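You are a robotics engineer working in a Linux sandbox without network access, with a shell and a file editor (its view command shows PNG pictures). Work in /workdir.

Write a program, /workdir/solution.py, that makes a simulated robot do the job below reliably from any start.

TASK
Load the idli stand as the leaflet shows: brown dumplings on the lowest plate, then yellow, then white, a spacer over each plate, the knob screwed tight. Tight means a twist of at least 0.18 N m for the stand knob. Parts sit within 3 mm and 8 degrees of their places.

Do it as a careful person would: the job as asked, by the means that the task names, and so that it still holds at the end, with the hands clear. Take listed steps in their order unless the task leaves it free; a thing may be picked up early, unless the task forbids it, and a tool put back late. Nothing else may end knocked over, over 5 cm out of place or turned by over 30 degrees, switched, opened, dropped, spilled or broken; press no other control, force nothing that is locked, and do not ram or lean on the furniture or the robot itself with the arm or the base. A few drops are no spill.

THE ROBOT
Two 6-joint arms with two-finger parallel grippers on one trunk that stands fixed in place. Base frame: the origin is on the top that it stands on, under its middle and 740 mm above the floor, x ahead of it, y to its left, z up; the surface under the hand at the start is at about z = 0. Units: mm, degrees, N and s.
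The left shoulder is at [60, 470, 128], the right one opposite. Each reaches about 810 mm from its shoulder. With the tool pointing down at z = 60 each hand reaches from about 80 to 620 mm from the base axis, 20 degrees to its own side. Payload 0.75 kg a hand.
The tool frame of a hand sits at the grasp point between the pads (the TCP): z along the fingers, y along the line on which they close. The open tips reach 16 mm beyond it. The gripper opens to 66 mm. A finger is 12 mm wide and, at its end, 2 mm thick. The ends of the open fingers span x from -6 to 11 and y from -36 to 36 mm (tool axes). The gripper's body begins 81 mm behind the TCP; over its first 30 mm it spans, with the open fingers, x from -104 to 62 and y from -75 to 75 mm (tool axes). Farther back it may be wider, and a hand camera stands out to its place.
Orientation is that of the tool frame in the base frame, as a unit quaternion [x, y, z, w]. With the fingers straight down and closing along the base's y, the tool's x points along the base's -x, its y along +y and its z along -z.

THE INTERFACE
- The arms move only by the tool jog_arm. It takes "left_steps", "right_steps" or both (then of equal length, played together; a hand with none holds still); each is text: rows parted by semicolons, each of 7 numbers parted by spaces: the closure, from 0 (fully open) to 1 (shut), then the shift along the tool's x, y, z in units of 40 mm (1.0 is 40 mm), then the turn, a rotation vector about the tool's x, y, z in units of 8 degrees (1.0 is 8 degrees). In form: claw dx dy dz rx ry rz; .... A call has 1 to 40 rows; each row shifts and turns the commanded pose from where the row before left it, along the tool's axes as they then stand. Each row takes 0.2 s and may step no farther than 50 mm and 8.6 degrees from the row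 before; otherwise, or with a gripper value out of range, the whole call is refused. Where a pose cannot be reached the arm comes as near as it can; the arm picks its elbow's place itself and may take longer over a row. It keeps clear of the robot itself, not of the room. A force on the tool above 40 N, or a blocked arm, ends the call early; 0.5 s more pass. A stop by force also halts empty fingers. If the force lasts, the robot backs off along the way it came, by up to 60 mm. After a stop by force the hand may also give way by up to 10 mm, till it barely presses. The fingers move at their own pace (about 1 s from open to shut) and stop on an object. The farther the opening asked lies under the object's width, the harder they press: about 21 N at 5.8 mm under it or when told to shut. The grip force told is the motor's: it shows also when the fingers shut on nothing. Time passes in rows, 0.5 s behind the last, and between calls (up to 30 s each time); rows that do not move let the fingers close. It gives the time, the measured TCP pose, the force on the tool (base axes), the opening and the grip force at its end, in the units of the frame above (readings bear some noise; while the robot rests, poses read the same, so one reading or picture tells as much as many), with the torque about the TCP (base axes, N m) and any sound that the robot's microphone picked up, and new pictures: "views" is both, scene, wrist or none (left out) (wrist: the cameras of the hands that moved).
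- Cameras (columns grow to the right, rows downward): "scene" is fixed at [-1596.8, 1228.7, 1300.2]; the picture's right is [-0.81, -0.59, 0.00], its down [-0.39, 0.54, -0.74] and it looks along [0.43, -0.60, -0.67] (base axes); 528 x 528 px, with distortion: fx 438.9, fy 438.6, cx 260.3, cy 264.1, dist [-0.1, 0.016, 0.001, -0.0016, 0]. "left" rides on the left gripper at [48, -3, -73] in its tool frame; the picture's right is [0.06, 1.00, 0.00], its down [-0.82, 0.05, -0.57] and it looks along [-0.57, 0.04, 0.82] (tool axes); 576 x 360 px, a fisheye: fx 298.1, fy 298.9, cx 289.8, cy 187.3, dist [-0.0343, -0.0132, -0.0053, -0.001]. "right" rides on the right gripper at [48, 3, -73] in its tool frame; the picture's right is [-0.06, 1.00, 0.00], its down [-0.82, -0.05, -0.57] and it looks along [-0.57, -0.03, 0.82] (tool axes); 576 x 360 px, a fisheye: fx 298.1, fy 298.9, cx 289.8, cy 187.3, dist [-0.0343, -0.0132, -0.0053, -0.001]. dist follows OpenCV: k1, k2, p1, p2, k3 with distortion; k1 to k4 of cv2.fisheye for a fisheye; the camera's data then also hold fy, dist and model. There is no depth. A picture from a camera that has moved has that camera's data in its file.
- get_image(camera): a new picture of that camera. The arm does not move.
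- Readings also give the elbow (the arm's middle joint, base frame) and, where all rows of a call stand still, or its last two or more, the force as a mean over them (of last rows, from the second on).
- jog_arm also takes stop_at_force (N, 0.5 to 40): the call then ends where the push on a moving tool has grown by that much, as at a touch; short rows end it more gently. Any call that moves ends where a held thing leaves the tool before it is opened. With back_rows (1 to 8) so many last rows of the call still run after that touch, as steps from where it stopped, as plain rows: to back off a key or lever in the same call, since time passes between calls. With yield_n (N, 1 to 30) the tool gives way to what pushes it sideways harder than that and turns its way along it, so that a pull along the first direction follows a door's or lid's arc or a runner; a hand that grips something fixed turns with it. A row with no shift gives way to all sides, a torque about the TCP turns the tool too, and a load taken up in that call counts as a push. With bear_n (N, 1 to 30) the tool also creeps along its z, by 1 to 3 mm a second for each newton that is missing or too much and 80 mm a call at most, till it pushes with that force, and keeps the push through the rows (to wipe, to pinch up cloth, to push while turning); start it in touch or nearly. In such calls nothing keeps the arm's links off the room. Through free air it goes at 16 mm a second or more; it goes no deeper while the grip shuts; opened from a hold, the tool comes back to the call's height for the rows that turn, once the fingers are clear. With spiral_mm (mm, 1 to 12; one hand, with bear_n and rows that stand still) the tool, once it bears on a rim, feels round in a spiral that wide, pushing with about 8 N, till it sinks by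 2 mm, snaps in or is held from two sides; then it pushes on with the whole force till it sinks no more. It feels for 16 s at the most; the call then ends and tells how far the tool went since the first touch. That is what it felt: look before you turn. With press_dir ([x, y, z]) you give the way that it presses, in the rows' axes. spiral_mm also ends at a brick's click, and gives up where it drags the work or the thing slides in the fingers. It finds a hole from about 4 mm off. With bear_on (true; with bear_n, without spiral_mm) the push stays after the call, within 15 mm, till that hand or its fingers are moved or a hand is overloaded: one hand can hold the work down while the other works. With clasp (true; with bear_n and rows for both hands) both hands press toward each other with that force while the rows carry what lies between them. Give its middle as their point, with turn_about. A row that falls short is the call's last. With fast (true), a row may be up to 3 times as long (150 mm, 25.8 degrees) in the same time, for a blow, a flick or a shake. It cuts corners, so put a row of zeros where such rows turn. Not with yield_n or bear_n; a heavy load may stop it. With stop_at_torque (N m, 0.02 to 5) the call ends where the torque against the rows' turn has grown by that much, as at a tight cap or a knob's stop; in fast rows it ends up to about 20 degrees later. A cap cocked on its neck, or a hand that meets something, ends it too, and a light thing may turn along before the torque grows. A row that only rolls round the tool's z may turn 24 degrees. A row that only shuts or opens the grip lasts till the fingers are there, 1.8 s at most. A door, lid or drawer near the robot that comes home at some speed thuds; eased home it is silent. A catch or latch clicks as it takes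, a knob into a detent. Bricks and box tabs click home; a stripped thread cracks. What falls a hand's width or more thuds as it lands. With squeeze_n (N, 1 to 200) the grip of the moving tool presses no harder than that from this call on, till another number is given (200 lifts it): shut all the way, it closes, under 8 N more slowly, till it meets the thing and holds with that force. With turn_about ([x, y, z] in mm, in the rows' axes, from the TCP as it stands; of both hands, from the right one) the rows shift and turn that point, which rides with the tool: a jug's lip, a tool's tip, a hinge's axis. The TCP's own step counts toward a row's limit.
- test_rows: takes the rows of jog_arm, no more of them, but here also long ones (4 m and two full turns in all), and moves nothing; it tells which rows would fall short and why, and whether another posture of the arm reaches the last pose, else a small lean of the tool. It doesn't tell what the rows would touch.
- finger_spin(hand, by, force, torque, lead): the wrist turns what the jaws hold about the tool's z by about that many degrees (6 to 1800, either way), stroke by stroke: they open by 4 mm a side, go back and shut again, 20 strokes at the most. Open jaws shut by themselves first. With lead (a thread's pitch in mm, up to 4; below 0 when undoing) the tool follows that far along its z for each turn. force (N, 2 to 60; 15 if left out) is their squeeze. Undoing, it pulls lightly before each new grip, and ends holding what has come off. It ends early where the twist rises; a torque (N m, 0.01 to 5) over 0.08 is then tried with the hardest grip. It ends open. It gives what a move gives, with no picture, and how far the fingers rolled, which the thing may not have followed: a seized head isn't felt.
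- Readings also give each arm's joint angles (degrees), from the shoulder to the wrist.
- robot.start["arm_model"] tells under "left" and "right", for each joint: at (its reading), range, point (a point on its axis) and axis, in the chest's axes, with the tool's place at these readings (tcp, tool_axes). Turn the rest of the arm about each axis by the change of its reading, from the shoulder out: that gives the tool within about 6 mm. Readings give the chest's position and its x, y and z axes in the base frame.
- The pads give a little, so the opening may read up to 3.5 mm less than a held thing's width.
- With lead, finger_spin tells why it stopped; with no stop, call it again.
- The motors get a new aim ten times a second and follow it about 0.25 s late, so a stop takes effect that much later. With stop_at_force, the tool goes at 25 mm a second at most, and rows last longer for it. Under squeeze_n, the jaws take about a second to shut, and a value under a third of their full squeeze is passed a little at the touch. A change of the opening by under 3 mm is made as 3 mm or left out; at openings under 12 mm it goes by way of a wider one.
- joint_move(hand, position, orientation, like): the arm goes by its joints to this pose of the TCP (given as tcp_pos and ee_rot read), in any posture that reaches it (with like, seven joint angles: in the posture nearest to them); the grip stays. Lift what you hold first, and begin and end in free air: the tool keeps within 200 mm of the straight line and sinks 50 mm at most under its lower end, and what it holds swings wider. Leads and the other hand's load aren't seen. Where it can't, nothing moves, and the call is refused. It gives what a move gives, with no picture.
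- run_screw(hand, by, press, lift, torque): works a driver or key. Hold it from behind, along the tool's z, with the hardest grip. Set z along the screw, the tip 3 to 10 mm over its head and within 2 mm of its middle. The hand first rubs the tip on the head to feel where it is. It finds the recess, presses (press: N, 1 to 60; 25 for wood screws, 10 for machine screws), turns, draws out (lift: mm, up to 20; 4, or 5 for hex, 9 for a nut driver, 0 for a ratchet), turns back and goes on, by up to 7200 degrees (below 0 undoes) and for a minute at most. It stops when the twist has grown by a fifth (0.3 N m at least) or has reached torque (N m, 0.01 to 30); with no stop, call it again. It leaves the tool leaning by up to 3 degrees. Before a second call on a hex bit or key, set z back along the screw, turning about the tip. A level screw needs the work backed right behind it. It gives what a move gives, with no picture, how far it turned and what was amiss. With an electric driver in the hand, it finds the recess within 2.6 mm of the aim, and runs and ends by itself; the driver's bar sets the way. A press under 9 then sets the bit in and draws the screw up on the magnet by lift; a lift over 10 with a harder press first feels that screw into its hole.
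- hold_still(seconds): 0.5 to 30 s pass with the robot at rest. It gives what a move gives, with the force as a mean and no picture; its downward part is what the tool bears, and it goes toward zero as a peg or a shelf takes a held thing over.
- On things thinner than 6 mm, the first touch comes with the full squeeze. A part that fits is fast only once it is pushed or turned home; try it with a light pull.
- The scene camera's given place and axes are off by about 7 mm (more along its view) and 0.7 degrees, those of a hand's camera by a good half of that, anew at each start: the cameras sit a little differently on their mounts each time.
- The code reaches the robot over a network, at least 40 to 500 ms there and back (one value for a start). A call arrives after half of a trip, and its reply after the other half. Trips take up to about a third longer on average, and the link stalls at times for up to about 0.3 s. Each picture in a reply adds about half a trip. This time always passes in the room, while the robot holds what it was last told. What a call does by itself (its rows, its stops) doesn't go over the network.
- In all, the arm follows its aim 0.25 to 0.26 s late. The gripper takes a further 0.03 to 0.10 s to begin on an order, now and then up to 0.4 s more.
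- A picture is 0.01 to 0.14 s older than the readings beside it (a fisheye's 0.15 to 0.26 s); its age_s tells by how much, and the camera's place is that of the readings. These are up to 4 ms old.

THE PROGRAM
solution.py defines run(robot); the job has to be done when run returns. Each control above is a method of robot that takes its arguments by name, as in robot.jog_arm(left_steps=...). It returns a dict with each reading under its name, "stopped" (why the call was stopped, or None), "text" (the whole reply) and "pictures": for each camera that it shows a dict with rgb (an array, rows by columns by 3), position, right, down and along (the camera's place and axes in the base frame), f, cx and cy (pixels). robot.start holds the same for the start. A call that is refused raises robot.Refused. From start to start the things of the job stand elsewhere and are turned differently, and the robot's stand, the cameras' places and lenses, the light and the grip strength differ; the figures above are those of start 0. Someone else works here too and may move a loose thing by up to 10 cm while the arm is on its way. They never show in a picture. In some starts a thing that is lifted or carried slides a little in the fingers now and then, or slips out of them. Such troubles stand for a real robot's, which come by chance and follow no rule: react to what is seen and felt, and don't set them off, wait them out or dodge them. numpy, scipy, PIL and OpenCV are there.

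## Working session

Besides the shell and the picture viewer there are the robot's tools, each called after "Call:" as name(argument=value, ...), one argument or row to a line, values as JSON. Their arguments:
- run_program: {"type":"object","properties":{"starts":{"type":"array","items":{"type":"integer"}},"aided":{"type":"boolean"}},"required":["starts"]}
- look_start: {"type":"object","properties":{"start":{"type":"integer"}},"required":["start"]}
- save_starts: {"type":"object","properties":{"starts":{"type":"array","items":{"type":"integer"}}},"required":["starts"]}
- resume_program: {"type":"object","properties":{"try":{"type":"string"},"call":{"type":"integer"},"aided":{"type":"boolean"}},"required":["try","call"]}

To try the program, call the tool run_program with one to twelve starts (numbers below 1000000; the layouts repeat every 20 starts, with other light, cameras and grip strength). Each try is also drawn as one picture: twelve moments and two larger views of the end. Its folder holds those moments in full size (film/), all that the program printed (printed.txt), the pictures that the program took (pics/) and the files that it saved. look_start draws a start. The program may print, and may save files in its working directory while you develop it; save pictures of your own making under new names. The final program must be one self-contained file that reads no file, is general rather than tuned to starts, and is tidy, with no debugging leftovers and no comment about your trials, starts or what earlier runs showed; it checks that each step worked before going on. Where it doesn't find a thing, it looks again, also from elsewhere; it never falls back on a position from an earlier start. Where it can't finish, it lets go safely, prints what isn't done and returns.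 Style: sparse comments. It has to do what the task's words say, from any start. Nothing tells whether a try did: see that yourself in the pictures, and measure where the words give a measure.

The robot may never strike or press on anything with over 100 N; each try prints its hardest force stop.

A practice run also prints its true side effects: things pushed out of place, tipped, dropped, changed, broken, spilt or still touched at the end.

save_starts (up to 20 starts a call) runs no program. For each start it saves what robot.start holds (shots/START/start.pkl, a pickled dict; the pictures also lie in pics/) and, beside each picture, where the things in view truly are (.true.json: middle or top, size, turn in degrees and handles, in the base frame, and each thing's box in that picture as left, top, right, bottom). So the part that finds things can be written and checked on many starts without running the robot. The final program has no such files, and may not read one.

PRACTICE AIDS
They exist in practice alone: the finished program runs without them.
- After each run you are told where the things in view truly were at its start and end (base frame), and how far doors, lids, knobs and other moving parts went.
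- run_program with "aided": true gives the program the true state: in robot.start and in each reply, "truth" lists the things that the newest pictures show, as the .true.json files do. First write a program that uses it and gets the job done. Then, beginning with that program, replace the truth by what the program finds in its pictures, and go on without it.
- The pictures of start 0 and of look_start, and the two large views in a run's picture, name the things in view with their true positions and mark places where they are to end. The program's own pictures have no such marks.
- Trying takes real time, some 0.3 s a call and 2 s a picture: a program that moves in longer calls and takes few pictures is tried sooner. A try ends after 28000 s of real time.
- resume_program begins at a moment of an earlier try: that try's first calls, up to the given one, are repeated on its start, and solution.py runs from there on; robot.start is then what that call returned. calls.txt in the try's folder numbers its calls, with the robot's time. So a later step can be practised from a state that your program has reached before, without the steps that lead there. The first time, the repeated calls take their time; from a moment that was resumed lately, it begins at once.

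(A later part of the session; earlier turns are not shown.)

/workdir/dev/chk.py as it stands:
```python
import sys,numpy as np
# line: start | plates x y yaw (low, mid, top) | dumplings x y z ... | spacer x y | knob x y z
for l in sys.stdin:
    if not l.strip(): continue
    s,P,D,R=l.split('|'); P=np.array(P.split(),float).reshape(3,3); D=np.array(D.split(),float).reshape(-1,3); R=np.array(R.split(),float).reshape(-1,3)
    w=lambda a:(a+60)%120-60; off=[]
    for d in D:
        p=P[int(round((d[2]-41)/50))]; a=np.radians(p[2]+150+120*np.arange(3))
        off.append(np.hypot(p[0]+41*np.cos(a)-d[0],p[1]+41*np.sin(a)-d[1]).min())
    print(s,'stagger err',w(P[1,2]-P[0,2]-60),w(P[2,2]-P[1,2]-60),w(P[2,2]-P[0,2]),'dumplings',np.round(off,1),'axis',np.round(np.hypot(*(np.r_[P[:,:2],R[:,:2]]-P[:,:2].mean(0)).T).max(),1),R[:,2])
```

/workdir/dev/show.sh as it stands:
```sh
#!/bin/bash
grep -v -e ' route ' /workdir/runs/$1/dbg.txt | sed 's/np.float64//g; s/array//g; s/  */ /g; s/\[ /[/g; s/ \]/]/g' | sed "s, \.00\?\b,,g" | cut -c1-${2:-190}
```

Call:
run_program(
  starts=[234,235,236,237,238,239,246,251],
  aided=true,
)

```text
start 234: the program ran to its end; ended at 1168 s after 770 calls; force stops 0; side effects: none; picture: runs/044_start234/film.png
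truly, at the start (base frame, mm): idli stand middle [385.0, -24.0, 92.0], turned -107.0 degrees; idli plate middle [299.0, 163.0, 18.0], turned -90.0 degrees; brass spacer middle [475.0, -183.0, 15.0], turned -90.0 degrees; brown dumpling middle [268.0, -200.0, 23.0], turned -90.0 degrees; brown dumpling middle [337.0, -275.0, 23.0], turned -90.0 degrees; brown dumpling middle [406.0, -350.0, 23.0], turned -90.0 degrees; idli plate middle [299.0, 327.0, 18.0], turned -90.0 degrees; brass spacer middle [475.0, -238.0, 15.0], turned -90.0 degrees; yellow dumpling middle [337.0, -200.0, 23.0], turned -90.0 degrees; yellow dumpling middle [406.0, -275.0, 23.0], turned -90.0 degrees; yellow dumpling middle [268.0, -350.0, 23.0], turned -90.0 degrees; idli plate middle [441.0, 245.0, 18.0], turned -90.0 degrees; brass spacer middle [475.0, -293.0, 15.0], turned -90.0 degrees; white dumpling middle [406.0, -200.0, 23.0], turned -90.0 degrees; white dumpling middle [268.0, -275.0, 23.0], turned -90.0 degrees; white dumpling middle [337.0, -350.0, 23.0], turned -90.0 degrees
truly, at the end (base frame, mm): idli stand middle [310.0, -68.0, 92.0], turned -121.0 degrees; idli plate middle [310.0, -69.0, 34.0], turned -16.0 degrees; brown dumpling middle [281.0, -40.0, 41.0], turned -43.0 degrees; idli plate middle [310.0, -69.0, 134.0], turned -20.0 degrees; yellow dumpling middle [322.0, -29.0, 91.0], turned 122.0 degrees; idli plate middle [310.0, -69.0, 84.0], turned -76.0 degrees; brass spacer middle [310.0, -69.0, 159.0], turned -110.0 degrees; white dumpling middle [352.0, -61.0, 141.0], turned -134.0 degrees; white dumpling middle [285.0, -38.0, 141.0], turned -164.0 degrees; white dumpling middle [298.0, -107.0, 141.0], turned -63.0 degrees; stand knob middle [310.0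, -68.0, 181.0], turned 149.0 degrees; blue tray middle [370.0, -275.0, 7.0], turned -90.0 degrees; green tray middle [370.0, 245.0, 7.0], turned -90.0 degrees
The stand is loaded, and its knob is tightened with 0.35 N m.

start 235: the program ran to its end; ended at 1085 s after 768 calls; force stops 0; side effects: none; picture: runs/044_start235/film.png
truly, at the start (base frame, mm): idli stand middle [380.0, -63.0, 92.0], turned -90.0 degrees; idli plate middle [299.0, 113.0, 18.0], turned -90.0 degrees; brass spacer middle [475.0, -233.0, 15.0], turned -90.0 degrees; brown dumpling middle [268.0, -250.0, 23.0], turned -90.0 degrees; brown dumpling middle [337.0, -325.0, 23.0], turned -90.0 degrees; brown dumpling middle [406.0, -400.0, 23.0], turned -90.0 degrees; idli plate middle [299.0, 277.0, 18.0], turned -90.0 degrees; yellow dumpling middle [337.0, -250.0, 23.0], turned -90.0 degrees; yellow dumpling middle [406.0, -325.0, 23.0], turned -90.0 degrees; yellow dumpling middle [268.0, -400.0, 23.0], turned -90.0 degrees; idli plate middle [441.0, 195.0, 18.0], turned -90.0 degrees; brass spacer middle [475.0, -343.0, 15.0], turned -90.0 degrees; white dumpling middle [406.0, -250.0, 23.0], turned -90.0 degrees; white dumpling middle [268.0, -325.0, 23.0], turned -90.0 degrees; white dumpling middle [337.0, -400.0, 23.0], turned -90.0 degrees; stand knob middle [475.0, -408.0, 16.0], turned -90.0 degrees
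truly, at the end (base frame, mm): idli stand middle [344.0, -99.0, 92.0], turned -111.0 degrees; idli plate middle [344.0, -99.0, 34.0], turned -22.0 degrees; brown dumpling middle [318.0, -68.0, 41.0], turned -47.0 degrees; brown dumpling middle [329.0, -139.0, 41.0], turned 169.0 degrees; idli plate middle [344.0, -99.0, 134.0], turned -24.0 degrees; yellow dumpling middle [359.0, -63.0, 91.0], turned 129.0 degrees; yellow dumpling middle [369.0, -132.0, 91.0], turned -6.0 degrees; idli plate middle [344.0, -100.0, 84.0], turned -82.0 degrees; brass spacer middle [344.0, -99.0, 159.0], turned -142.0 degrees; white dumpling middle [385.0, -95.0, 141.0], turned -129.0 degrees; white dumpling middle [320.0, -65.0, 141.0], turned -172.0 degrees; white dumpling middle [327.0, -136.0, 141.0], turned -57.0 degrees; stand knob middle [344.0, -99.0, 181.0], turned -172.0 degrees; blue tray middle [370.0, -325.0, 7.0], turned -90.0 degrees; green tray middle [370.0, 195.0, 7.0], turned -90.0 degrees; yellow tray middle [205.0, 690.0, 18.0], turned -90.0 degrees
The stand is loaded, and its knob is tightened with 0.31 N m.

start 236: the program ran to its end; ended at 1114 s after 771 calls; force stops 0; side effects: none; picture: runs/044_start236/film.png
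truly, at the start (base frame, mm): idli stand middle [308.0, -41.0, 92.0], turned -91.0 degrees; idli plate middle [249.0, 170.0, 18.0], turned -89.0 degrees; brass spacer middle [425.0, -183.0, 15.0], turned -90.0 degrees; brown dumpling middle [218.0, -200.0, 23.0], turned -90.0 degrees; brown dumpling middle [287.0, -275.0, 23.0], turned -90.0 degrees; brown dumpling middle [356.0, -350.0, 23.0], turned -90.0 degrees; idli plate middle [246.0, 334.0, 18.0], turned -89.0 degrees; brass spacer middle [425.0, -238.0, 15.0], turned -90.0 degrees; yellow dumpling middle [287.0, -200.0, 23.0], turned -90.0 degrees; yellow dumpling middle [356.0, -275.0, 23.0], turned -90.0 degrees; yellow dumpling middle [218.0, -350.0, 23.0], turned -90.0 degrees; idli plate middle [390.0, 254.0, 18.0], turned -89.0 degrees; brass spacer middle [425.0, -293.0, 15.0], turned -90.0 degrees; white dumpling middle [356.0, -200.0, 23.0], turned -90.0 degrees; white dumpling middle [218.0, -275.0, 23.0], turned -90.0 degrees; white dumpling middle [287.0, -350.0, 23.0], turned -90.0 degrees
truly, at the end (base frame, mm): idli stand middle [298.0, -60.0, 92.0], turned -99.0 degrees; idli plate middle [298.0, -60.0, 34.0], turned -7.0 degrees; brown dumpling middle [266.0, -35.0, 41.0], turned -34.0 degrees; idli plate middle [298.0, -60.0, 134.0], turned -10.0 degrees; yellow dumpling middle [305.0, -19.0, 91.0], turned 143.0 degrees; idli plate middle [298.0, -60.0, 84.0], turned -69.0 degrees; brass spacer middle [298.0, -60.0, 159.0], turned -24.0 degrees; white dumpling middle [337.0, -46.0, 141.0], turned -33.0 degrees; white dumpling middle [267.0, -33.0, 141.0], turned -159.0 degrees; white dumpling middle [291.0, -100.0, 141.0], turned -50.0 degrees; stand knob middle [298.0, -60.0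, 181.0], turned 153.0 degrees; blue tray middle [320.0, -275.0, 7.0], turned -90.0 degrees; green tray middle [319.0, 253.0, 7.0], turned -89.0 degrees
The stand is loaded, and its knob is tightened with 0.36 N m.

start 237: the program ran to its end; ended at 1051 s after 743 calls; force stops 0; side effects: none; picture: runs/044_start237/film.png
truly, at the start (base frame, mm): idli stand middle [340.0, -48.0, 92.0], turned -89.0 degrees; idli plate middle [253.0, 175.0, 18.0], turned -89.0 degrees; brass spacer middle [425.0, -183.0, 15.0], turned -90.0 degrees; brown dumpling middle [218.0, -200.0, 23.0], turned -90.0 degrees; brown dumpling middle [287.0, -275.0, 23.0], turned -90.0 degrees; brown dumpling middle [356.0, -350.0, 23.0], turned -90.0 degrees; idli plate middle [249.0, 339.0, 18.0], turned -89.0 degrees; brass spacer middle [425.0, -238.0, 15.0], turned -90.0 degrees; yellow dumpling middle [287.0, -200.0, 23.0], turned -90.0 degrees; yellow dumpling middle [356.0, -275.0, 23.0], turned -90.0 degrees; yellow dumpling middle [218.0, -350.0, 23.0], turned -90.0 degrees; idli plate middle [393.0, 260.0, 18.0], turned -89.0 degrees; brass spacer middle [425.0, -293.0, 15.0], turned -90.0 degrees; white dumpling middle [356.0, -200.0, 23.0], turned -90.0 degrees; white dumpling middle [218.0, -275.0, 23.0], turned -90.0 degrees; white dumpling middle [287.0, -350.0, 23.0], turned -90.0 degrees
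truly, at the end (base frame, mm): idli stand middle [307.0, -65.0, 92.0], turned -108.0 degrees; idli plate middle [307.0, -65.0, 34.0], turned -18.0 degrees; brown dumpling middle [280.0, -35.0, 41.0], turned -44.0 degrees; idli plate middle [307.0, -65.0, 134.0], turned -16.0 degrees; yellow dumpling middle [319.0, -27.0, 91.0], turned 128.0 degrees; idli plate middle [307.0, -65.0, 84.0], turned -78.0 degrees; brass spacer middle [306.0, -65.0, 159.0], turned -116.0 degrees; white dumpling middle [347.0, -56.0, 141.0], turned -21.0 degrees; white dumpling middle [279.0, -37.0, 141.0], turned -168.0 degrees; white dumpling middle [296.0, -105.0, 141.0], turned -65.0 degrees; stand knob middle [307.0, -65.0, 181.0], turned 136.0 degrees; blue tray middle [320.0, -275.0, 7.0], turned -90.0 degrees; green tray middle [321.0, 259.0, 7.0], turned -89.0 degrees
The stand is loaded, and its knob is tightened with 0.38 N m.

start 238: the program ran to its end; ended at 1145 s after 762 calls; force stops 0; side effects: none; picture: runs/044_start238/film.png
truly, at the start (base frame, mm): idli stand middle [281.0, -51.0, 92.0], turned -108.0 degrees; idli plate middle [250.0, 165.0, 18.0], turned -89.0 degrees; brass spacer middle [416.0, -207.0, 15.0], turned -89.0 degrees; brown dumpling middle [209.0, -229.0, 23.0], turned -89.0 degrees; brown dumpling middle [280.0, -303.0, 23.0], turned -89.0 degrees; brown dumpling middle [351.0, -376.0, 23.0], turned -89.0 degrees; idli plate middle [246.0, 329.0, 18.0], turned -89.0 degrees; brass spacer middle [417.0, -262.0, 15.0], turned -89.0 degrees; yellow dumpling middle [278.0, -228.0, 23.0], turned -89.0 degrees; yellow dumpling middle [349.0, -301.0, 23.0], turned -89.0 degrees; yellow dumpling middle [213.0,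 -379.0, 23.0], turned -89.0 degrees; idli plate middle [390.0, 250.0, 18.0], turned -89.0 degrees; brass spacer middle [419.0, -317.0, 15.0], turned -89.0 degrees; white dumpling middle [347.0, -226.0, 23.0], turned -89.0 degrees; white dumpling middle [211.0, -304.0, 23.0], turned -89.0 degrees; white dumpling middle [282.0, -378.0, 23.0], turned -89.0 degrees
truly, at the end (base frame, mm): idli stand middle [285.0, -55.0, 92.0], turned 121.0 degrees; idli plate middle [284.0, -55.0, 34.0], turned -131.0 degrees; brown dumpling middle [253.0, -29.0, 41.0], turned 61.0 degrees; idli plate middle [284.0, -56.0, 134.0], turned -132.0 degrees; yellow dumpling middle [292.0, -15.0, 91.0], turned 24.0 degrees; idli plate middle [285.0, -56.0, 84.0], turned 168.0 degrees; brass spacer middle [284.0, -55.0, 159.0], turned 128.0 degrees; white dumpling middle [276.0, -96.0, 141.0], turned 142.0 degrees; white dumpling middle [324.0, -44.0, 141.0], turned 125.0 degrees; white dumpling middle [256.0, -29.0, 141.0], turned -174.0 degrees; stand knob middle [285.0, -55.0, 181.0], turned 31.0 degrees; blue tray middle [313.0, -302.0, 7.0], turned -89.0 degrees; green tray middle [319.0, 249.0, 7.0], turned -89.0 degrees
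The stand is loaded, and its knob is tightened with 0.36 N m.

start 239: the program ran to its end; ended at 1216 s after 743 calls; force stops 0; side effects: none; picture: runs/044_start239/film.png
truly, at the start (base frame, mm): idli stand middle [333.0, -114.0, 92.0], turned -91.0 degrees; idli plate middle [253.0, 111.0, 18.0], turned -89.0 degrees; brown dumpling middle [215.0, -264.0, 23.0], turned -92.0 degrees; brown dumpling middle [282.0, -341.0, 23.0], turned -92.0 degrees; brown dumpling middle [349.0, -418.0, 23.0], turned -92.0 degrees; idli plate middle [250.0, 275.0, 18.0], turned -89.0 degrees; brass spacer middle [421.0, -308.0, 15.0], turned -92.0 degrees; yellow dumpling middle [284.0, -266.0, 23.0], turned -92.0 degrees; yellow dumpling middle [351.0, -343.0, 23.0], turned -92.0 degrees; yellow dumpling middle [211.0, -414.0, 23.0], turned -92.0 degrees; idli plate middle [393.0, 194.0, 18.0], turned -89.0 degrees; brass spacer middle [420.0, -363.0, 15.0], turned -92.0 degrees; white dumpling middle [353.0, -268.0, 23.0], turned -92.0 degrees; white dumpling middle [213.0, -339.0, 23.0], turned -92.0 degrees; white dumpling middle [280.0, -416.0, 23.0], turned -92.0 degrees; stand knob middle [418.0, -428.0, 16.0], turned -92.0 degrees
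truly, at the end (base frame, mm): idli stand middle [335.0, -118.0, 92.0], turned -106.0 degrees; idli plate middle [335.0, -118.0, 34.0], turned 3.0 degrees; brown dumpling middle [299.0, -99.0, 41.0], turned -26.0 degrees; brown dumpling middle [336.0, -159.0, 41.0], turned -167.0 degrees; idli plate middle [335.0, -118.0, 134.0], turned 3.0 degrees; yellow dumpling middle [333.0, -77.0, 91.0], turned 163.0 degrees; yellow dumpling middle [373.0, -137.0, 91.0], turned 24.0 degrees; idli plate middle [335.0, -118.0, 84.0], turned -177.0 degrees; brass spacer middle [334.0, -118.0, 159.0], turned -134.0 degrees; white dumpling middle [370.0, -95.0, 141.0], turned -15.0 degrees; white dumpling middle [299.0, -99.0, 141.0], turned -145.0 degrees; white dumpling middle [336.0, -159.0, 141.0], turned -31.0 degrees; stand knob middle [335.0, -118.0, 181.0], turned -172.0 degrees; blue tray middle [315.0, -342.0, 7.0], turned -92.0 degrees; green tray middle [322.0, 194.0, 7.0], turned -89.0 degrees; leaflet middle [577.0, -83.0, 133.0], turned -89.0 degrees
The stand is loaded, and its knob is tightened with 0.35 N m.

start 246: the program ran to its end; ended at 1168 s after 799 calls; force stops 0; side effects: none; picture: runs/044_start246/film.png
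truly, at the start (base frame, mm): idli stand middle [309.0, 34.0, 92.0], turned -89.0 degrees; idli plate middle [251.0, 201.0, 18.0], turned -89.0 degrees; brass spacer middle [425.0, -133.0, 15.0], turned -90.0 degrees; brown dumpling middle [218.0, -150.0, 23.0], turned -90.0 degrees; brown dumpling middle [287.0, -225.0, 23.0], turned -90.0 degrees; brown dumpling middle [356.0, -300.0, 23.0], turned -90.0 degrees; idli plate middle [248.0, 365.0, 18.0], turned -89.0 degrees; brass spacer middle [425.0, -188.0, 15.0], turned -90.0 degrees; yellow dumpling middle [287.0, -150.0, 23.0], turned -90.0 degrees; yellow dumpling middle [356.0, -225.0, 23.0], turned -90.0 degrees; yellow dumpling middle [218.0, -300.0, 23.0], turned -90.0 degrees; idli plate middle [391.0, 286.0, 18.0], turned -89.0 degrees; brass spacer middle [425.0, -243.0, 15.0], turned -90.0 degrees; white dumpling middle [356.0, -150.0, 23.0], turned -90.0 degrees; white dumpling middle [218.0, -225.0, 23.0], turned -90.0 degrees; white dumpling middle [287.0, -300.0, 23.0], turned -90.0 degrees
truly, at the end (base frame, mm): idli stand middle [285.0, -28.0, 92.0], turned 86.0 degrees; idli plate middle [286.0, -28.0, 34.0], turned 115.0 degrees; brown dumpling middle [252.0, -4.0, 41.0], turned 66.0 degrees; idli plate middle [285.0, -28.0, 134.0], turned 112.0 degrees; yellow dumpling middle [247.0, -45.0, 91.0], turned -173.0 degrees; yellow dumpling middle [317.0, -52.0, 91.0], turned 32.0 degrees; yellow dumpling middle [292.0, 12.0, 91.0], turned 26.0 degrees; idli plate middle [286.0, -28.0, 84.0], turned -68.0 degrees; brass spacer middle [285.0, -28.0, 159.0], turned 79.0 degrees; white dumpling middle [279.0, -67.0, 141.0], turned 27.0 degrees; white dumpling middle [252.0, -3.0, 141.0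], turned 153.0 degrees; white dumpling middle [323.0, -14.0, 141.0], turned 92.0 degrees; stand knob middle [285.0, -28.0, 181.0], turned 87.0 degrees; green tray middle [320.0, 284.0, 7.0], turned -89.0 degrees; blue tray middle [320.0, -225.0, 7.0], turned -90.0 degrees
Setback: the right hand was stopped: stopped in row 5 (right hand): the held thing left the tool; the commanded pose is now the measured one
The spacer slipped out of the fingers.
The stand is loaded, and its knob is tightened with 0.29 N m.

start 251: the program ran to its end; ended at 1252 s after 846 calls; force stops 0; side effects: none; picture: runs/044_start251/film.png
truly, at the start (base frame, mm): idli stand middle [306.0, 42.0, 92.0], turned -90.0 degrees; idli plate middle [249.0, 210.0, 18.0], turned -89.0 degrees; brass spacer middle [425.0, -133.0, 15.0], turned -90.0 degrees; brown dumpling middle [218.0, -150.0, 23.0], turned -90.0 degrees; brown dumpling middle [287.0, -225.0, 23.0], turned -90.0 degrees; brown dumpling middle [356.0, -300.0, 23.0], turned -90.0 degrees; idli plate middle [247.0, 374.0, 18.0], turned -89.0 degrees; brass spacer middle [425.0, -188.0, 15.0], turned -90.0 degrees; yellow dumpling middle [287.0, -150.0, 23.0], turned -90.0 degrees; yellow dumpling middle [356.0, -225.0, 23.0], turned -90.0 degrees; yellow dumpling middle [218.0, -300.0, 23.0], turned -90.0 degrees; idli plate middle [390.0, 294.0, 18.0], turned -89.0 degrees; brass spacer middle [425.0, -243.0, 15.0], turned -90.0 degrees; white dumpling middle [356.0, -150.0, 23.0], turned -90.0 degrees; white dumpling middle [218.0, -225.0, 23.0], turned -90.0 degrees; white dumpling middle [287.0, -300.0, 23.0], turned -90.0 degrees
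truly, at the end (base frame, mm): idli stand middle [288.0, -22.0, 92.0], turned -172.0 degrees; idli plate middle [287.0, -23.0, 34.0], turned -142.0 degrees; brown dumpling middle [264.0, 10.0, 41.0], turned 77.0 degrees; idli plate middle [287.0, -22.0, 134.0], turned -144.0 degrees; yellow dumpling middle [306.0, 15.0, 91.0], turned 143.0 degrees; yellow dumpling middle [248.0, -26.0, 91.0], turned 127.0 degrees; idli plate middle [288.0, -22.0, 84.0], turned 156.0 degrees; brass spacer middle [288.0, -22.0, 159.0], turned 179.0 degrees; white dumpling middle [328.0, -18.0, 141.0], turned -172.0 degrees; white dumpling middle [271.0, -60.0, 141.0], turned 128.0 degrees; white dumpling middle [263.0, 10.0, 141.0], turned -170.0 degrees; stand knob middle [288.0, -22.0, 181.0], turned 134.0 degrees; green tray middle [319.0, 293.0, 7.0], turned -89.0 degrees; blue tray middle [320.0, -225.0, 7.0], turned -90.0 degrees
The stand is loaded, and its knob is tightened with 0.39 N m.
```

```bash
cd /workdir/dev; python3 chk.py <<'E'
234|310 -69 -16 310 -69 -76 310 -69 -20|281 -40 41 322 -29 91 352 -61 141 285 -38 141 298 -107 141|310 -69 159 310 -68 181
235|344 -99 -22 344 -100 -82 344 -99 -24|318 -68 41 329 -139 41 359 -63 91 369 -132 91 385 -95 141 320 -65 141 327 -136 141|344 -99 159 344 -99 181
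236|298 -60 -7 298 -60 -69 298 -60 -10|266 -35 41 305 -19 91 337 -46 141 267 -33 141 291 -100 141|298 -60 159 298 -60 181
237|307 -65 -18 307 -65 -78 307 -65 -16|280 -35 41 319 -27 91 347 -56 141 279 -37 141 296 -105 141|306 -65 159 307 -65 181
238|284 -55 -131 285 -56 168 284 -56 -132|253 -29 41 292 -15 91 276 -96 141 324 -44 141 256 -29 141|284 -55 159 285 -55 181
239|335 -118 3 335 -118 -177 335 -118 3|299 -99 41 336 -159 41 333 -77 91 373 -137 91 370 -95 141 299 -99 141 336 -159 141|334 -118 159 335 -118 181
246|286 -28 115 286 -28 -68 285 -28 112|252 -4 41 247 -45 91 317 -52 91 292 12 91 279 -67 141 252 -3 141 323 -14 141|285 -28 159 285 -28 181
251|287 -23 -142 288 -22 156 287 -22 -144|264 10 41 306 15 91 248 -26 91 328 -18 141 271 -60 141 263 10 141|288 -22 159 288 -22 181
E
for r in ../runs/044*; do echo "$(basename $r) $(grep -h 'inhand knob' $r/dbg.txt | head -2 | sed 's/  */ /g; s/.*inhand knob//' | tr '\n' '|') probes $(awk '/choose right knob/{f=1} f&&/ probe 14/{n++} END{print n}' $r/dbg.txt) allprobes $(grep -c 'probe 14' $r/dbg.txt) turns $(grep -c 'turn plate' $r/dbg.txt) presses $(grep -c ' press ' $r/dbg.txt)"; done; ./show.sh 044_start246 130 | grep -e wrench -e press -e friction -e "knob grip" | tail -42
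```

```text
234 stagger err 0.0 -4.0 -4.0 dumplings [0.7 0.9 1.8 1.4 2.1] axis 1.0 [159. 181.]
235 stagger err 0.0 -2.0 -2.0 dumplings [1.5 2.  1.1 0.4 0.4 0.8 0.6] axis 0.7 [159. 181.]
236 stagger err -2.0 -1.0 -3.0 dumplings [0.8 0.8 0.5 0.8 0.4] axis 0.0 [159. 181.]
237 stagger err 0.0 2.0 2.0 dumplings [0.6 1.2 0.9 1.6 0.7] axis 1.0 [159. 181.]
238 stagger err -1.0 0.0 -1.0 dumplings [0.9 1.8 0.5 1.2 2.5] axis 0.9 [159. 181.]
239 stagger err 0.0 0.0 0.0 dumplings [0.7 1.1 0.2 1.5 0.9 0.7 1.1] axis 1.0 [159. 181.]
246 stagger err -3.0 0.0 -3.0 dumplings [0.6 1.9 1.8 0.7 1.6 0.7 1.4] axis 0.7 [159. 181.]
251 stagger err -2.0 0.0 -2.0 dumplings [2.3 1.4 0.8 0.4 0.9 1.2] axis 0.7 [159. 181.]
044_start234  [ 0. -0.4 0.04] [ 0. 0. -3.87] 0.71 0.71 T(0.4 -0.6 0.2 t0)| [ 0. -0. -0.] [-0. -0. 0.] 0.69 0.69 T(-0.0 -0.8 0.3 t1)| probes 1 allprobes 7 turns 0 presses 1
044_start235  [-0.01 0.09 0.81] [-0. 0. -0.31] 0.78 0.78 T(-0.5 0.0 1.4 t1)| [-0. 0.28 0.72] [ 0. -0. 1.38] 0.68 0.68 T(-0.4 -0.1 1.6 t1)| probes 1 allprobes 8 turns 0 presses 1
044_start236  [-0.01 0.05 1.52] [-0. 0. -1.18] 0.68 0.68 T(-0.2 -1.3 0.9 t0)| [0. 0.05 0.16] [-0. 0. -1.72] 0.66 0.66 T(-0.8 -0.7 1.6 t1)| probes 1 allprobes 7 turns 0 presses 1
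044_start237  [-0. 0.46 0.16] [-0. 0. -0.66] 0.73 0.73 T(-0.2 -0.2 0.4 t0)| [0. 0.15 0.15] [-0. 0. -0.3] 0.66 0.66 T(0.0 -0.7 0.3 t1)| probes 1 allprobes 7 turns 0 presses 1
044_start238  [-0. 0.42 0.68] [ 0. 0. -0.12] 0.69 0.69 T(0.8 -1.0 0.7 t0)| [ 0.01 -0.1 -0.16] [ 0. 0. -0.63] 0.68 0.68 T(-0.7 -1.6 0.8 t1)| probes 1 allprobes 8 turns 0 presses 1
044_start239  [-0. 0.24 1.28] [ 0. 0. -0.34] 0.72 0.72 T(-0.7 1.0 1.4 t0)| [-0. 0.16 -0.25] [-0. -0. 0.54] 0.69 0.69 T(-0.2 0.9 0.7 t1)| probes 1 allprobes 7 turns 0 presses 1
044_start246  [ 0. 0.6 -0.5] [ 0.01 0. -1.94] 0.71 0.71 T(-0.3 0.0 -0.6 t0)| [ 0.03 0.25 -0.07] [ 0.02 0. -2.65] 0.61 0.61 T(0.9 -0.1 -0.6 t1)| probes 1 allprobes 7 turns 0 presses 1
044_start251  [-0. 0.49 1.32] [ 0.01 0. -2.29] 0.68 0.68 T(-0.5 0.1 1.2 t0)| [ 0. 0.52 -0.49] [-0. -0. 0.47] 0.63 0.63 T(-0.3 -1.0 0.4 t1)| probes 1 allprobes 9 turns 0 presses 2
614 860.6 friction 0.08
620 866.9 knob grip 29.10 [-0.39 -0.78 0.32] [285.38 -27.36 188.64]
632 890.5 knob grip 28.70 [1.49 -1.67 -0.25] [287.26 -28.25 189.75]
642 912.5 knob grip 30.60 [1.29 -1.46 0.74] [287.06 -28.05 191.24]
651 933.6 knob grip 30.00 [0.69 -1.16 0.64] [286.46 -27.75 191.14]
661 955.5 knob grip 30.20 [1.39 -1.37 -0.69] [287.16 -27.96 188.43]
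669 975.8 knob grip 30.60 [1.79 -2.06 1.04] [287.55 -28.65 190.34]
679 997.8 knob grip 29.80 [1.39 -1.97 -0.88] [287.16 -28.56 189.05]
690 1020.5 knob grip 31.00 [0.7 -2.37 -0.53] [286.47 -28.96 189.38]
709 1050.3 friction 0.07
714 1055.5 knob grip 29.80 [-0.28 0.15 -0.58] [283.2 -26.08 186.92]
716 1057.7 wrench 0.19 29.80 -52.85 [-0.3 -0.6 -0.11]
717 1058.5 wrench 0.19 29.80 -44.92 [-0.29 -1. -0.09]
718 1059.3 wrench 0.22 29.80 -36.88 [-0.79 -1.1 -0.08]
719 1060.2 wrench 0.18 29.80 -28.90 [-1.18 -1.11 -0.29]
720 1061.0 wrench 0.17 29.80 -21.16 [-1.38 -1.01 -0.27]
721 1061.8 wrench 0.11 29.80 -12.69 [-1.58 -1.51 -0.26]
722 1062.6 wrench 0.14 29.80 -5.16 [-1.68 -1.41 -0.17]
723 1063.4 wrench 0.20 29.80 3.10 [-1.48 -0.81 -0.19]
724 1064.2 wrench 0.28 29.80 11.12 [-1.19 -0.61 -0.6]
725 1065.0 wrench 0.21 29.80 19.04 [-1.18 -0.51 -0.6]
726 1065.8 wrench 0.16 29.80 27.11 [-2.08 -1.11 -0.17]
741 1082.8 friction 0.07
746 1088.5 knob grip 30.80 [-0.08 -0.31 -0.67] [280.73 -27.39 186.83]
752 1101.0 press [5.39 -7.33 29.39] [2.2, -0.5, 17.7]
753 1101.8 wrench 0.15 30.80 80.26 [0.01 -0.2 -0.19]
754 1102.6 wrench 0.15 30.80 88.05 [-0.1 -0.2 -0.2]
755 1103.5 wrench 0.19 30.80 96.10 [-0.2 -0.2 -0.33]
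756 1104.3 wrench 0.21 30.80 103.73 [-0.2 -0.2 -0.32]
757 1105.1 wrench 0.22 30.80 111.91 [-0.2 -0.2 -0.33]
758 1106.0 wrench 0.23 30.80 119.97 [-0.19 -0.2 -0.32]
759 1106.8 wrench 0.27 30.80 127.84 [-0.19 -0.2 -0.42]
760 1107.7 wrench 0.18 31.00 135.76 [0.01 -0.4 -0.1]
761 1108.5 wrench 0.08 30.20 144.23 [-0.09 -1.4 -0.18]
762 1109.3 wrench 0.22 29.60 151.88 [-0.29 -0.6 -0.1]
763 1110.1 wrench 0.29 29.60 160.01 [-0.48 -0.8 -0.09]
```

```bash
cd /workdir && ls && wc -l src/*.py && grep -n "TIGHT" src/*.py
```

```text
__pycache__
dev
pics
runs
shots
solution.py
src
src_ctx4
start0
tmp
   105 src/a_head.py
   133 src/b_arm.py
   133 src/c_view.py
   353 src/d_find.py
   100 src/e_cal.py
   107 src/f_plan.py
   102 src/g_hold.py
   358 src/h_scene.py
   190 src/i_hand.py
   443 src/j_job.py
  2024 total
src/j_job.py:10:SNUG, TIGHT, AMPLE = 0.13, 0.29, 0.35
src/j_job.py:365:            if twists and max(twists) > TIGHT - 0.01 * (len(twists) - 1):
```

```bash
cd /workdir && cat src/j_job.py
```

```text
# ---------------------------------------------------------------- the job

ORDER = [name for colour in ("brown", "yellow", "white") for name in ("plate", colour, colour, colour, "spacer")] + ["knob"]
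FIRST_SEAT, STOREY, KNOB_SEAT = 20.0, 50.0, 170.0
NEAR_ENOUGH = 485.0
KNOB_GRIP = 189.0
# Twists on the knob (N m): the free stand turns along, the knob is tight with a margin, and the most that is applied.
SNUG, TIGHT, AMPLE = 0.13, 0.29, 0.35
# The bearing from the rod at which the left hand can press on the top plate.
LAND = 80.0
PROBES = [(0, 0), (0, 0)] + [p[:2] for p in circle(2.2, 0, 4)] + [p[:2] for p in circle(3.5, 0, 6, 30)]
PATIENCE = 18


class Job(Hands):
    def __init__(self, robot):
        super().__init__(robot)
        self.drag, self.tightness, self.done = 0.0, 0.0, False

    def remaining(self):
        """The parts that have yet to go on, in their order."""
        names = [self.name(thing) for thing in self.stack]
        return [name for k, name in enumerate(ORDER) if ORDER[:k].count(name) >= names.count(name)]

    def seat(self, kind):
        """The height at which the next part of this kind comes to rest on the rod."""
        plates = sum(thing.kind == "plate" for thing in self.stack)
        return {"plate": FIRST_SEAT + STOREY * plates, "spacer": self.top.p[2] + HUB_TOP, "knob": KNOB_SEAT + 7}[kind]

    def bring_stand(self):
        """Set the stand nearer to the right arm if that can't reach all over it."""
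        arm, stand = self.right, self.stack[0]
        self.locate(arm)
        if norm((stand.p - SHOULDER["right"])[:2]) < NEAR_ENOUGH and stand.p[0] > 275:
            return
        grid = np.stack(np.meshgrid(np.arange(100, 500, 4.0), np.arange(-260, 200, 4.0), [0.0]), -1)[:, :, 0]
        free = 4 * ndimage.distance_transform_edt(self.bare(grid))
        far = norm((grid - SHOULDER["right"])[..., :2], axis=-1)
        x = grid[..., 0]
        excess = np.maximum([far - NEAR_ENOUGH + 15, far - NEAR_ENOUGH - 12, 290 - x, 255 - x, 80 - free, 68 - free], 0)
        cost = np.where(free < 61, np.inf, norm(grid - stand.p, axis=-1) + np.tensordot([8, 20, 4, 20, 1, 14], excess, 1))
        place = grid[best(-cost)]
        dbg('place', stand.p, place, far[best(-cost)], free[best(-cost)])
        if np.isfinite(cost.min()) and norm(place - stand.p) > 10:
            self.set_stand(place, self.fetch(arm, stand, Thing("stand", place), 20, lift=28))
            self.locate(arm)

    def best_yaw(self):
        """The first plate's yaw at which the right hand gets best into the wells of the two low plates."""
        angles = np.arange(0, 360, 15)
        wells = [self.axis(FIRST_SEAT + STOREY * k + 2) + 41 * level(angle + 60 * (1 - k)) for k in (0, 1) for angle in angles]
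        worst = np.reshape([self.merits(self.right, Thing("dumpling", well), [], 35).max() for well in wells], (6, -1)).min(0)
        dbg('yaws', worst)
        return angles[(worst - np.abs(wrap(angles[:8], 120)) / 100).argmax()]

    # The rod

    def probe(self, arm, tip):
        """Lower the held part gently from over the rod's tip; tells whether the rod went in."""
        arm.go(tip, 50)
        arm.settle(0.7, 1.5)
        tip = arm.stance()
        for depth in (14, 19, 24):
            arm.go(tip - depth * RAISE, 30, free=False)
            dbg('probe', depth, arm.miss(), arm.hold.thing().p[2], tr(arm.hold.thing()), tr(self.stack[0]))
            if arm.hold.thing().p[2] < ROD_TOP - 5:
                return True
            if arm.miss()[2] > 10:
                break
        arm.go(tip + 10 * RAISE, 50)
        return False

    def find_rod(self, arm, over):
        """Bring the held part on to the rod's tip. over(z) is the stance that holds it on the axis at that height."""
        self.travel(arm, over(ROD_TOP + 16))
        for offset in PROBES:
            arm.hold.measure()
            moved = self.watch(self.other(arm))
            if moved > 25:
                raise Trouble("the stand has been moved")
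            if moved > 10 or abs(over(0)[3] - arm.stance()[3]) > 4:
                self.travel(arm, over(ROD_TOP + 16))
            if self.probe(arm, over(ROD_TOP + 5) + [*offset, 0, 0, 0]):
                return
        raise Trouble("the %s doesn't go on the rod" % arm.hold.kind)

    def thread(self, arm, thing, seat):
        """Take a plate or a spacer and slide it down the rod."""
        heading = self.fetch(arm, thing, Thing(thing.kind, self.axis(seat), turn(2, np.radians(self.yaw))), ROD_TOP + 16 - seat)
        hold = arm.hold

        def over(z):
            twist = wrap(self.yaw - hold.thing().yaw + arm.stance()[3] - heading, 120) if thing.kind == "plate" else 0
            return hold.stance(self.axis(z), heading + twist)

        if not self.threaded(hold):
            self.find_rod(arm, over)
        for z in (max(ROD_TOP - 45, seat), seat):
            arm.go(over(z), 80, free=False)
            dbg('down', arm.miss())
            if arm.miss()[2] > 16:
                raise Trouble("the %s sticks on the rod" % thing.kind)
            if thing.kind == "plate":
                hold.measure()
        for _ in range(2):
            gap, twist = hold.thing().p[2] - seat, over(0)[3] - arm.stance()[3]
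            if gap > 2 or abs(twist) > 2:
                arm.go(over(seat - min(arm.miss()[2], 10)), 40, free=False)
        self.leave(arm, self.stack, self.axis(seat))

    def on_rod(self, views, thing):
        """A plate, spacer or knob as these views show it near its supposed place on the rod, or None."""
        if thing.kind == "plate":
            fits = (fit_holes(view, thing) for view in views)
            return next((fit for fit in fits if fit and fit.score > 6 and abs(fit.p[2] - thing.p[2]) < 8), None)
        starts = [Thing(thing.kind, thing.p, turn(2, np.radians(yaw))) for yaw in (0, 15, 30)]
        found = max((fit_outline(views, start, [0.8, 0.8, 1.5, 0, 0, 6]) for start in starts), key=lambda fit: fit.score)
        # Glare may brighten it, so only its hue counts.
        shade = np.mean([tint(view, patch(view, found.middle, 7)) for view in views], 0) * [0, 1, 1]
        dbg('on rod', thing.kind, found.p - thing.p, found.score, found.seen, found.yaw, shade, tr(found))
        return found if found.score > 0.5 and coloured_like(thing.kind, shade) else None

    def retrieve(self, name):
        """Find a missing thing; one that was lost over the rod may have slid down it."""
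        kind = "dumpling" if name in SHADES else name
        if kind != "dumpling" and self.remaining()[:1] == [kind] and kind in self.hints and self.off_axis(self.hints[kind]) < 30:
            thing = Thing(kind, self.axis(self.seat(kind) - 3 * (kind == "knob")))
            views = self.look_round(thing)
            found = views and self.on_rod(views, thing)
            if found:
                self.stack.append(Thing(kind, thing.p, found.R))
                return
        self.search(kind)

    # Plates, dumplings and spacers

    def add_plate(self, plate):
        if len(self.stack) == 1:
            self.bring_stand()
            self.stand_by(self.left)
            self.yaw = self.best_yaw()
        self.inspect(self.left)
        if len(self.stack) > 1:
            self.yaw = self.top.yaw + 60
        self.thread(self.left, plate, self.seat("plate"))

    def turn_plate(self, angle):
        """Turn the top plate by its hub, with the fingers on either side of a well."""
        arm, grip, hub = self.right, GRIP["hub"], Thing("hub", self.top.p)
        aside = np.abs(wrap(HEADINGS - self.top.yaw, 120))
        merits = np.where(aside < 28, self.merits(arm, hub, self.stack, 0) - aside / 10, -np.inf)
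        if not np.isfinite(merits.max()):
            raise Trouble("the right hand has no good grip on the hub")
        k, j = best(merits)
        dbg('turn plate', angle, merits.max(), HEADINGS[j], grip.pitches[k])
        self.travel(arm, ahead(grasp_at(hub, HEADINGS[j], grip.pitches[k]), -65), grip.loose)
        self.note_top(arm.look())
        if norm(self.top.p - hub.p) > 7:
            raise Trouble("the stand has been moved")
        start, end = grasp_at(Thing("hub", self.top.p), HEADINGS[j] + np.array([0, angle]), grip.pitches[k])
        arm.go(start, 60)
        arm.settle(1.0)
        arm.grip(0)
        dbg('hub', arm.width, arm.miss())
        arm.go(end, 25, free=False)
        arm.grip(grip.loose)
        self.draw(arm, ahead(end, -grip.approach))

    def stagger(self):
        """Bring the top plate's wells midway between those below, if they aren't; tells whether it was turned."""
        plate, turned = self.top, False
        while plate.p[2] > STOREY and plate.turns < 7 and abs(wrap(self.yaw - plate.yaw, 120)) > 3.5 + 0.5 * plate.turns:
            plate.turns, turned = plate.turns + 1, True
            self.turn_plate(np.clip(wrap(self.yaw - plate.yaw, 120), -20, 20))
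            self.locate(self.right)
        return turned

    def check_plate(self):
        holes = fit_holes(self.prepare(self.right), self.top)
        if holes and holes.score > 8 and holes.p[2] > self.top.p[2] + 6:
            raise Trouble("the plate is not down on its seat")
        self.stagger()

    def lay(self, dumpling, heading):
        arm, place = self.right, self.top.at(WELLS[dumpling.well])
        arm.go(arm.hold.stance(place + 1.2 * UP, heading), 45)
        arm.settle(0.7, 2.0)
        self.leave(arm, self.stack, place)

    def centre(self, dumpling, tolerance):
        """Look at a dumpling from just over its well, and set it anew till it sits in the middle."""
        arm = self.right
        for attempt in range(6):
            view = arm.look()
            self.note_top(view)
            found = self.refind(view, dumpling)
            if not found:
                self.doubt(dumpling, "is not in its well")
            dbg('RESULT', self.name(dumpling), found.p - dumpling.p, seated(found, self.top))
            if norm(found.p - dumpling.p) < (1.2 + 0.24 * attempt if attempt else tolerance):
                return
            if attempt < 5:
                heading, pitch = arm.stance()[3:]
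                dumpling.p = found.p
                self.grasp(arm, dumpling, grasp_at(dumpling, heading, pitch))
                arm.go(arm.stance() + 14 * RAISE, 45)
                self.lay(dumpling, heading)
        self.doubt(dumpling, "doesn't sit in the middle of its well")

    def inspect(self, arm, closely=False):
        """Locate the stand for a hand, and see to each dumpling on the top plate that seems to have shifted."""
        view, unsure = self.prepare(arm), []
        for dumpling in self.filling:
            found = fit_outline(view.hide(self.screens(dumpling)), dumpling, [2, 2, 0, 0, 0, 0])
            dbg('inspect', found.p - dumpling.p, found.score, found.seen, seated(found, self.top))
            if dumpling.troubles < 6 and (closely or found.seen > 0.7 and (found.score < 0.45 or norm(found.p - dumpling.p) > 2.2)):
                unsure.append(dumpling)
        if unsure and arm is self.left:
            self.prepare(self.right)
        for dumpling in unsure:
            dumpling.troubles += 1
            _, heading, pitch = self.choose(self.right, dumpling, dumpling, 35)
            self.travel(self.right, ahead(grasp_at(dumpling, heading, pitch), -65), GRIP["dumpling"].loose)
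            self.centre(dumpling, 2.3 if closely else 2.0)
        if unsure:
            self.prepare(arm)

    def add_dumpling(self, dumpling):
        arm, plate = self.right, self.top
        if not self.filling:
            self.check_plate()
        empty = set(range(3)) - {thing.well for thing in self.filling}
        dumpling.well = max(empty, key=lambda k: norm(plate.at(WELLS[k]) - SHOULDER["right"]))
        well = WELLS[dumpling.well]
        heading = self.fetch(arm, dumpling, Thing("dumpling", plate.at(well)), 35)
        self.travel(arm, arm.hold.stance(plate.at(well) + 32 * UP, heading))
        before = plate.at(well)
        if not self.note_top(arm.hold.measure()):
            self.watch(self.left)
        if norm(plate.at(well) - before) > 12:
            raise Trouble("the stand has been moved")
        self.lay(dumpling, heading)
        self.centre(dumpling, 1.25)

    def add_spacer(self, spacer):
        self.inspect(self.right)
        while self.stagger():
            self.inspect(self.right)
        self.thread(self.right, spacer, self.seat("spacer"))
        if not self.on_rod([self.right.look()], spacer):
            self.forget(spacer)
            raise Trouble("the spacer is not on its seat")

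    # The knob

    def add_knob(self, knob):
        arm = self.right
        self.inspect(arm)
        heading = self.fetch(arm, knob, Thing("knob", self.axis(KNOB_SEAT)), 30)
        self.find_rod(arm, lambda z: arm.hold.stance(self.axis(z), heading))
        arm.roll(135 - np.degrees(arm.goal[5]))
        self.leave(arm, self.stack, self.axis(self.seat("knob")))

    @property
    def knob(self):
        return next(thing for thing in self.stack if thing.kind == "knob")

    def shut_on_knob(self):
        """Grip the knob and bear down on it a little."""
        arm = self.right
        arm.go(np.r_[self.axis(KNOB_GRIP), arm.stance()[3], 0], 70, free=False)
        arm.settle(0.8, 1.5)
        arm.grip(0)
        dbg('knob grip', arm.width, arm.miss(), arm.pose()[0])
        if arm.width < 12:
            self.forget(self.knob)
        if not GRIP["knob"].least < arm.width < GRIP["knob"].most:
            raise Trouble("the fingers missed the knob")
        arm.go(arm.stance() - 3 * RAISE, 30, free=False)

    def reach_knob(self, roll):
        """Grip the knob on the rod by two flats, with the wrist rolled about this far."""
        arm = self.right
        heading = bearing(self.axis(0) - SHOULDER["right"]) - roll
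        self.travel(arm, np.r_[self.axis(KNOB_GRIP + 50), heading, 0], GRIP["knob"].loose)
        found = self.on_rod([arm.look()], self.knob)
        if not found:
            self.forget(self.knob)
            raise Trouble("the knob is not on the rod")
        heading += wrap(found.yaw + 22.5 - heading, 45)
        arm.go(np.r_[self.axis(KNOB_GRIP + 50), heading, 0], 150)
        self.drag = np.mean([arm.roll(angle) * np.sign(angle) for angle in (8, 8, -8, -8)])
        dbg('friction', self.drag)
        self.shut_on_knob()

    def let_knob_go(self):
        self.right.grip(GRIP["knob"].loose)
        self.right.go(self.right.stance() + 50 * RAISE, 70)

    def run_down(self):
        """Turn the knob, stroke by stroke, till it bears on the spacer."""
        arm = self.right
        self.locate(arm)
        self.reach_knob(-130)
        for _ in range(13):
            for _ in range(3):
                twist = arm.roll(90) - self.drag
                dbg('stroke', twist, arm.miss())
                if twist > SNUG:
                    self.let_knob_go()
                    self.knob.p[2] = KNOB_SEAT
                    return
            arm.grip(GRIP["knob"].loose)
            arm.roll(-270)
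            self.shut_on_knob()
        raise Trouble("the knob doesn't screw down")

    def wrench(self, angle):
        """Turn the gripped knob by small steps, till it is tight or starts to slip; gives the greatest twist."""
        arm, most = self.right, 0.0
        start, width = arm.pose()[0], arm.width
        for _ in range(int(angle / 8)):
            twist = arm.roll(8) - self.drag
            dbg('wrench', twist, arm.width, np.degrees(arm.q[5]), arm.pose()[0] - start)
            if norm(arm.pose()[0] - start) > 3.5 or abs(arm.width - width) > 1.5:
                break
            most = max(most, twist)
            if most > AMPLE:
                break
        return most

    def steady_stand(self):
        """Press the left fingertips on the top plate, between two dumplings."""
        arm, land = self.left, LAND + wrap(self.top.yaw - LAND, 120)
        stance = np.r_[self.top.at(SHEET * UP) + 48 * level(land) - facing(land - 180, 68) @ [8, 0, 16], land - 180, 68]
        self.travel(arm, ahead(stance, -90) + 25 * RAISE, 0)
        arm.go(stance + 12 * RAISE, 60)
        arm.settle(1.5, 3.0)
        arm.go(stance - 30 * RAISE, 25, free=False)
        dbg('press', arm.miss(), arm.reply['left_ft_force'])
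        if arm.miss()[2] < 18:
            raise Trouble("the left hand doesn't bear on the plate")

    def tighten(self):
        """Run the knob down, turn the stand by it till the left hand can steady the top plate, and twist the knob tight."""
        arm, twists = self.right, []
        self.travel(self.left, PARK["left"])
        self.run_down()
        for _ in range(7):
            self.locate(arm)
            spin = (self.top.yaw - LAND + 15) % 120 - 15
            if spin > 15:
                self.reach_knob(-spin / 2)
                self.wrench(spin + 8)
            else:
                self.reach_knob(55)
                self.steady_stand()
                twists.append(self.wrench(166 - np.degrees(arm.goal[5])))
                arm.grip(GRIP["knob"].loose)
                self.left.go(self.left.stance() + 45 * RAISE, 40)
                self.left.go(ahead(self.left.stance(), -90), 90)
            self.let_knob_go()
            if twists and max(twists) > TIGHT - 0.01 * (len(twists) - 1):
                self.tightness = max(twists)
                return
        raise Trouble("the knob is not tight")

    def check_all(self):
        self.inspect(self.right, closely=True)
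        view = self.look_at(self.right, self.axis(150), 0, 25, 220)
        found = view and self.note_top(view) and self.on_rod([view], self.knob)
        if found and found.p[2] > KNOB_SEAT + 5:
            self.tightness = 0.0
            raise Trouble("the knob is not down on its seat")
        self.done = True

    # The whole

    def add(self, name):
        """Put the next part on: of several, one that lies on something first, a fallen or troublesome one last."""
        thing = min((thing for thing in self.loose if self.name(thing) == name),
                    key=lambda t: (t.floor < TRAY_FLOOR + 8, t.troubles // 2, t.lying, abs(t.p[1])))
        try:
            if thing.lying and thing.kind in SMALL:
                self.stand_up(thing)
            else:
                getattr(self, "add_" + thing.kind)(thing)
        except Trouble:
            thing.troubles += 1
            raise

    def step(self):
        doubtful = [thing for thing in self.loose if thing.doubtful]
        missing = [name for name in NEEDED if self.surplus(name) < 0]
        if not self.places:
            self.survey()
            gauge(self)
        elif doubtful:
            self.examine(doubtful[0])
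        elif missing:
            self.retrieve(missing[0])
        elif self.remaining():
            self.add(self.remaining()[0])
        elif not self.tightness:
            self.tighten()
        else:
            self.check_all()

    def work(self):
        """Go on, step by step, till the job is done or many steps in a row have brought nothing."""
        most, idle, upset = 0, 0, False
        while not self.done and idle < PATIENCE:
            try:
                if upset:
                    self.recover()
                if upset and self.stack:
                    with suppress(Trouble):
                        self.glance(self.left)
                upset = False
                snap(self)
                self.step()
            except Exception as trouble:
                print("Setback: %s" % trouble)
                dbg('SETBACK', trouble, '' if isinstance(trouble, Trouble) else _tb.format_exc())
                upset = True
            most, idle = max(most, len(self.stack)), 0 if len(self.stack) > most else idle + 1
        if upset:
            with suppress(Exception):
                self.recover()


def run(robot):
    job = Job(robot)
    try:
        job.work()
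    finally:
        job.retire()
    if job.done:
        print("The stand is loaded, and its knob is tightened with %.2f N m." % job.tightness)
    else:
        print("Not done: %s." % ", ".join(job.remaining() + ["tightening the knob"] * (not job.tightness) + ["the last check"]))
```

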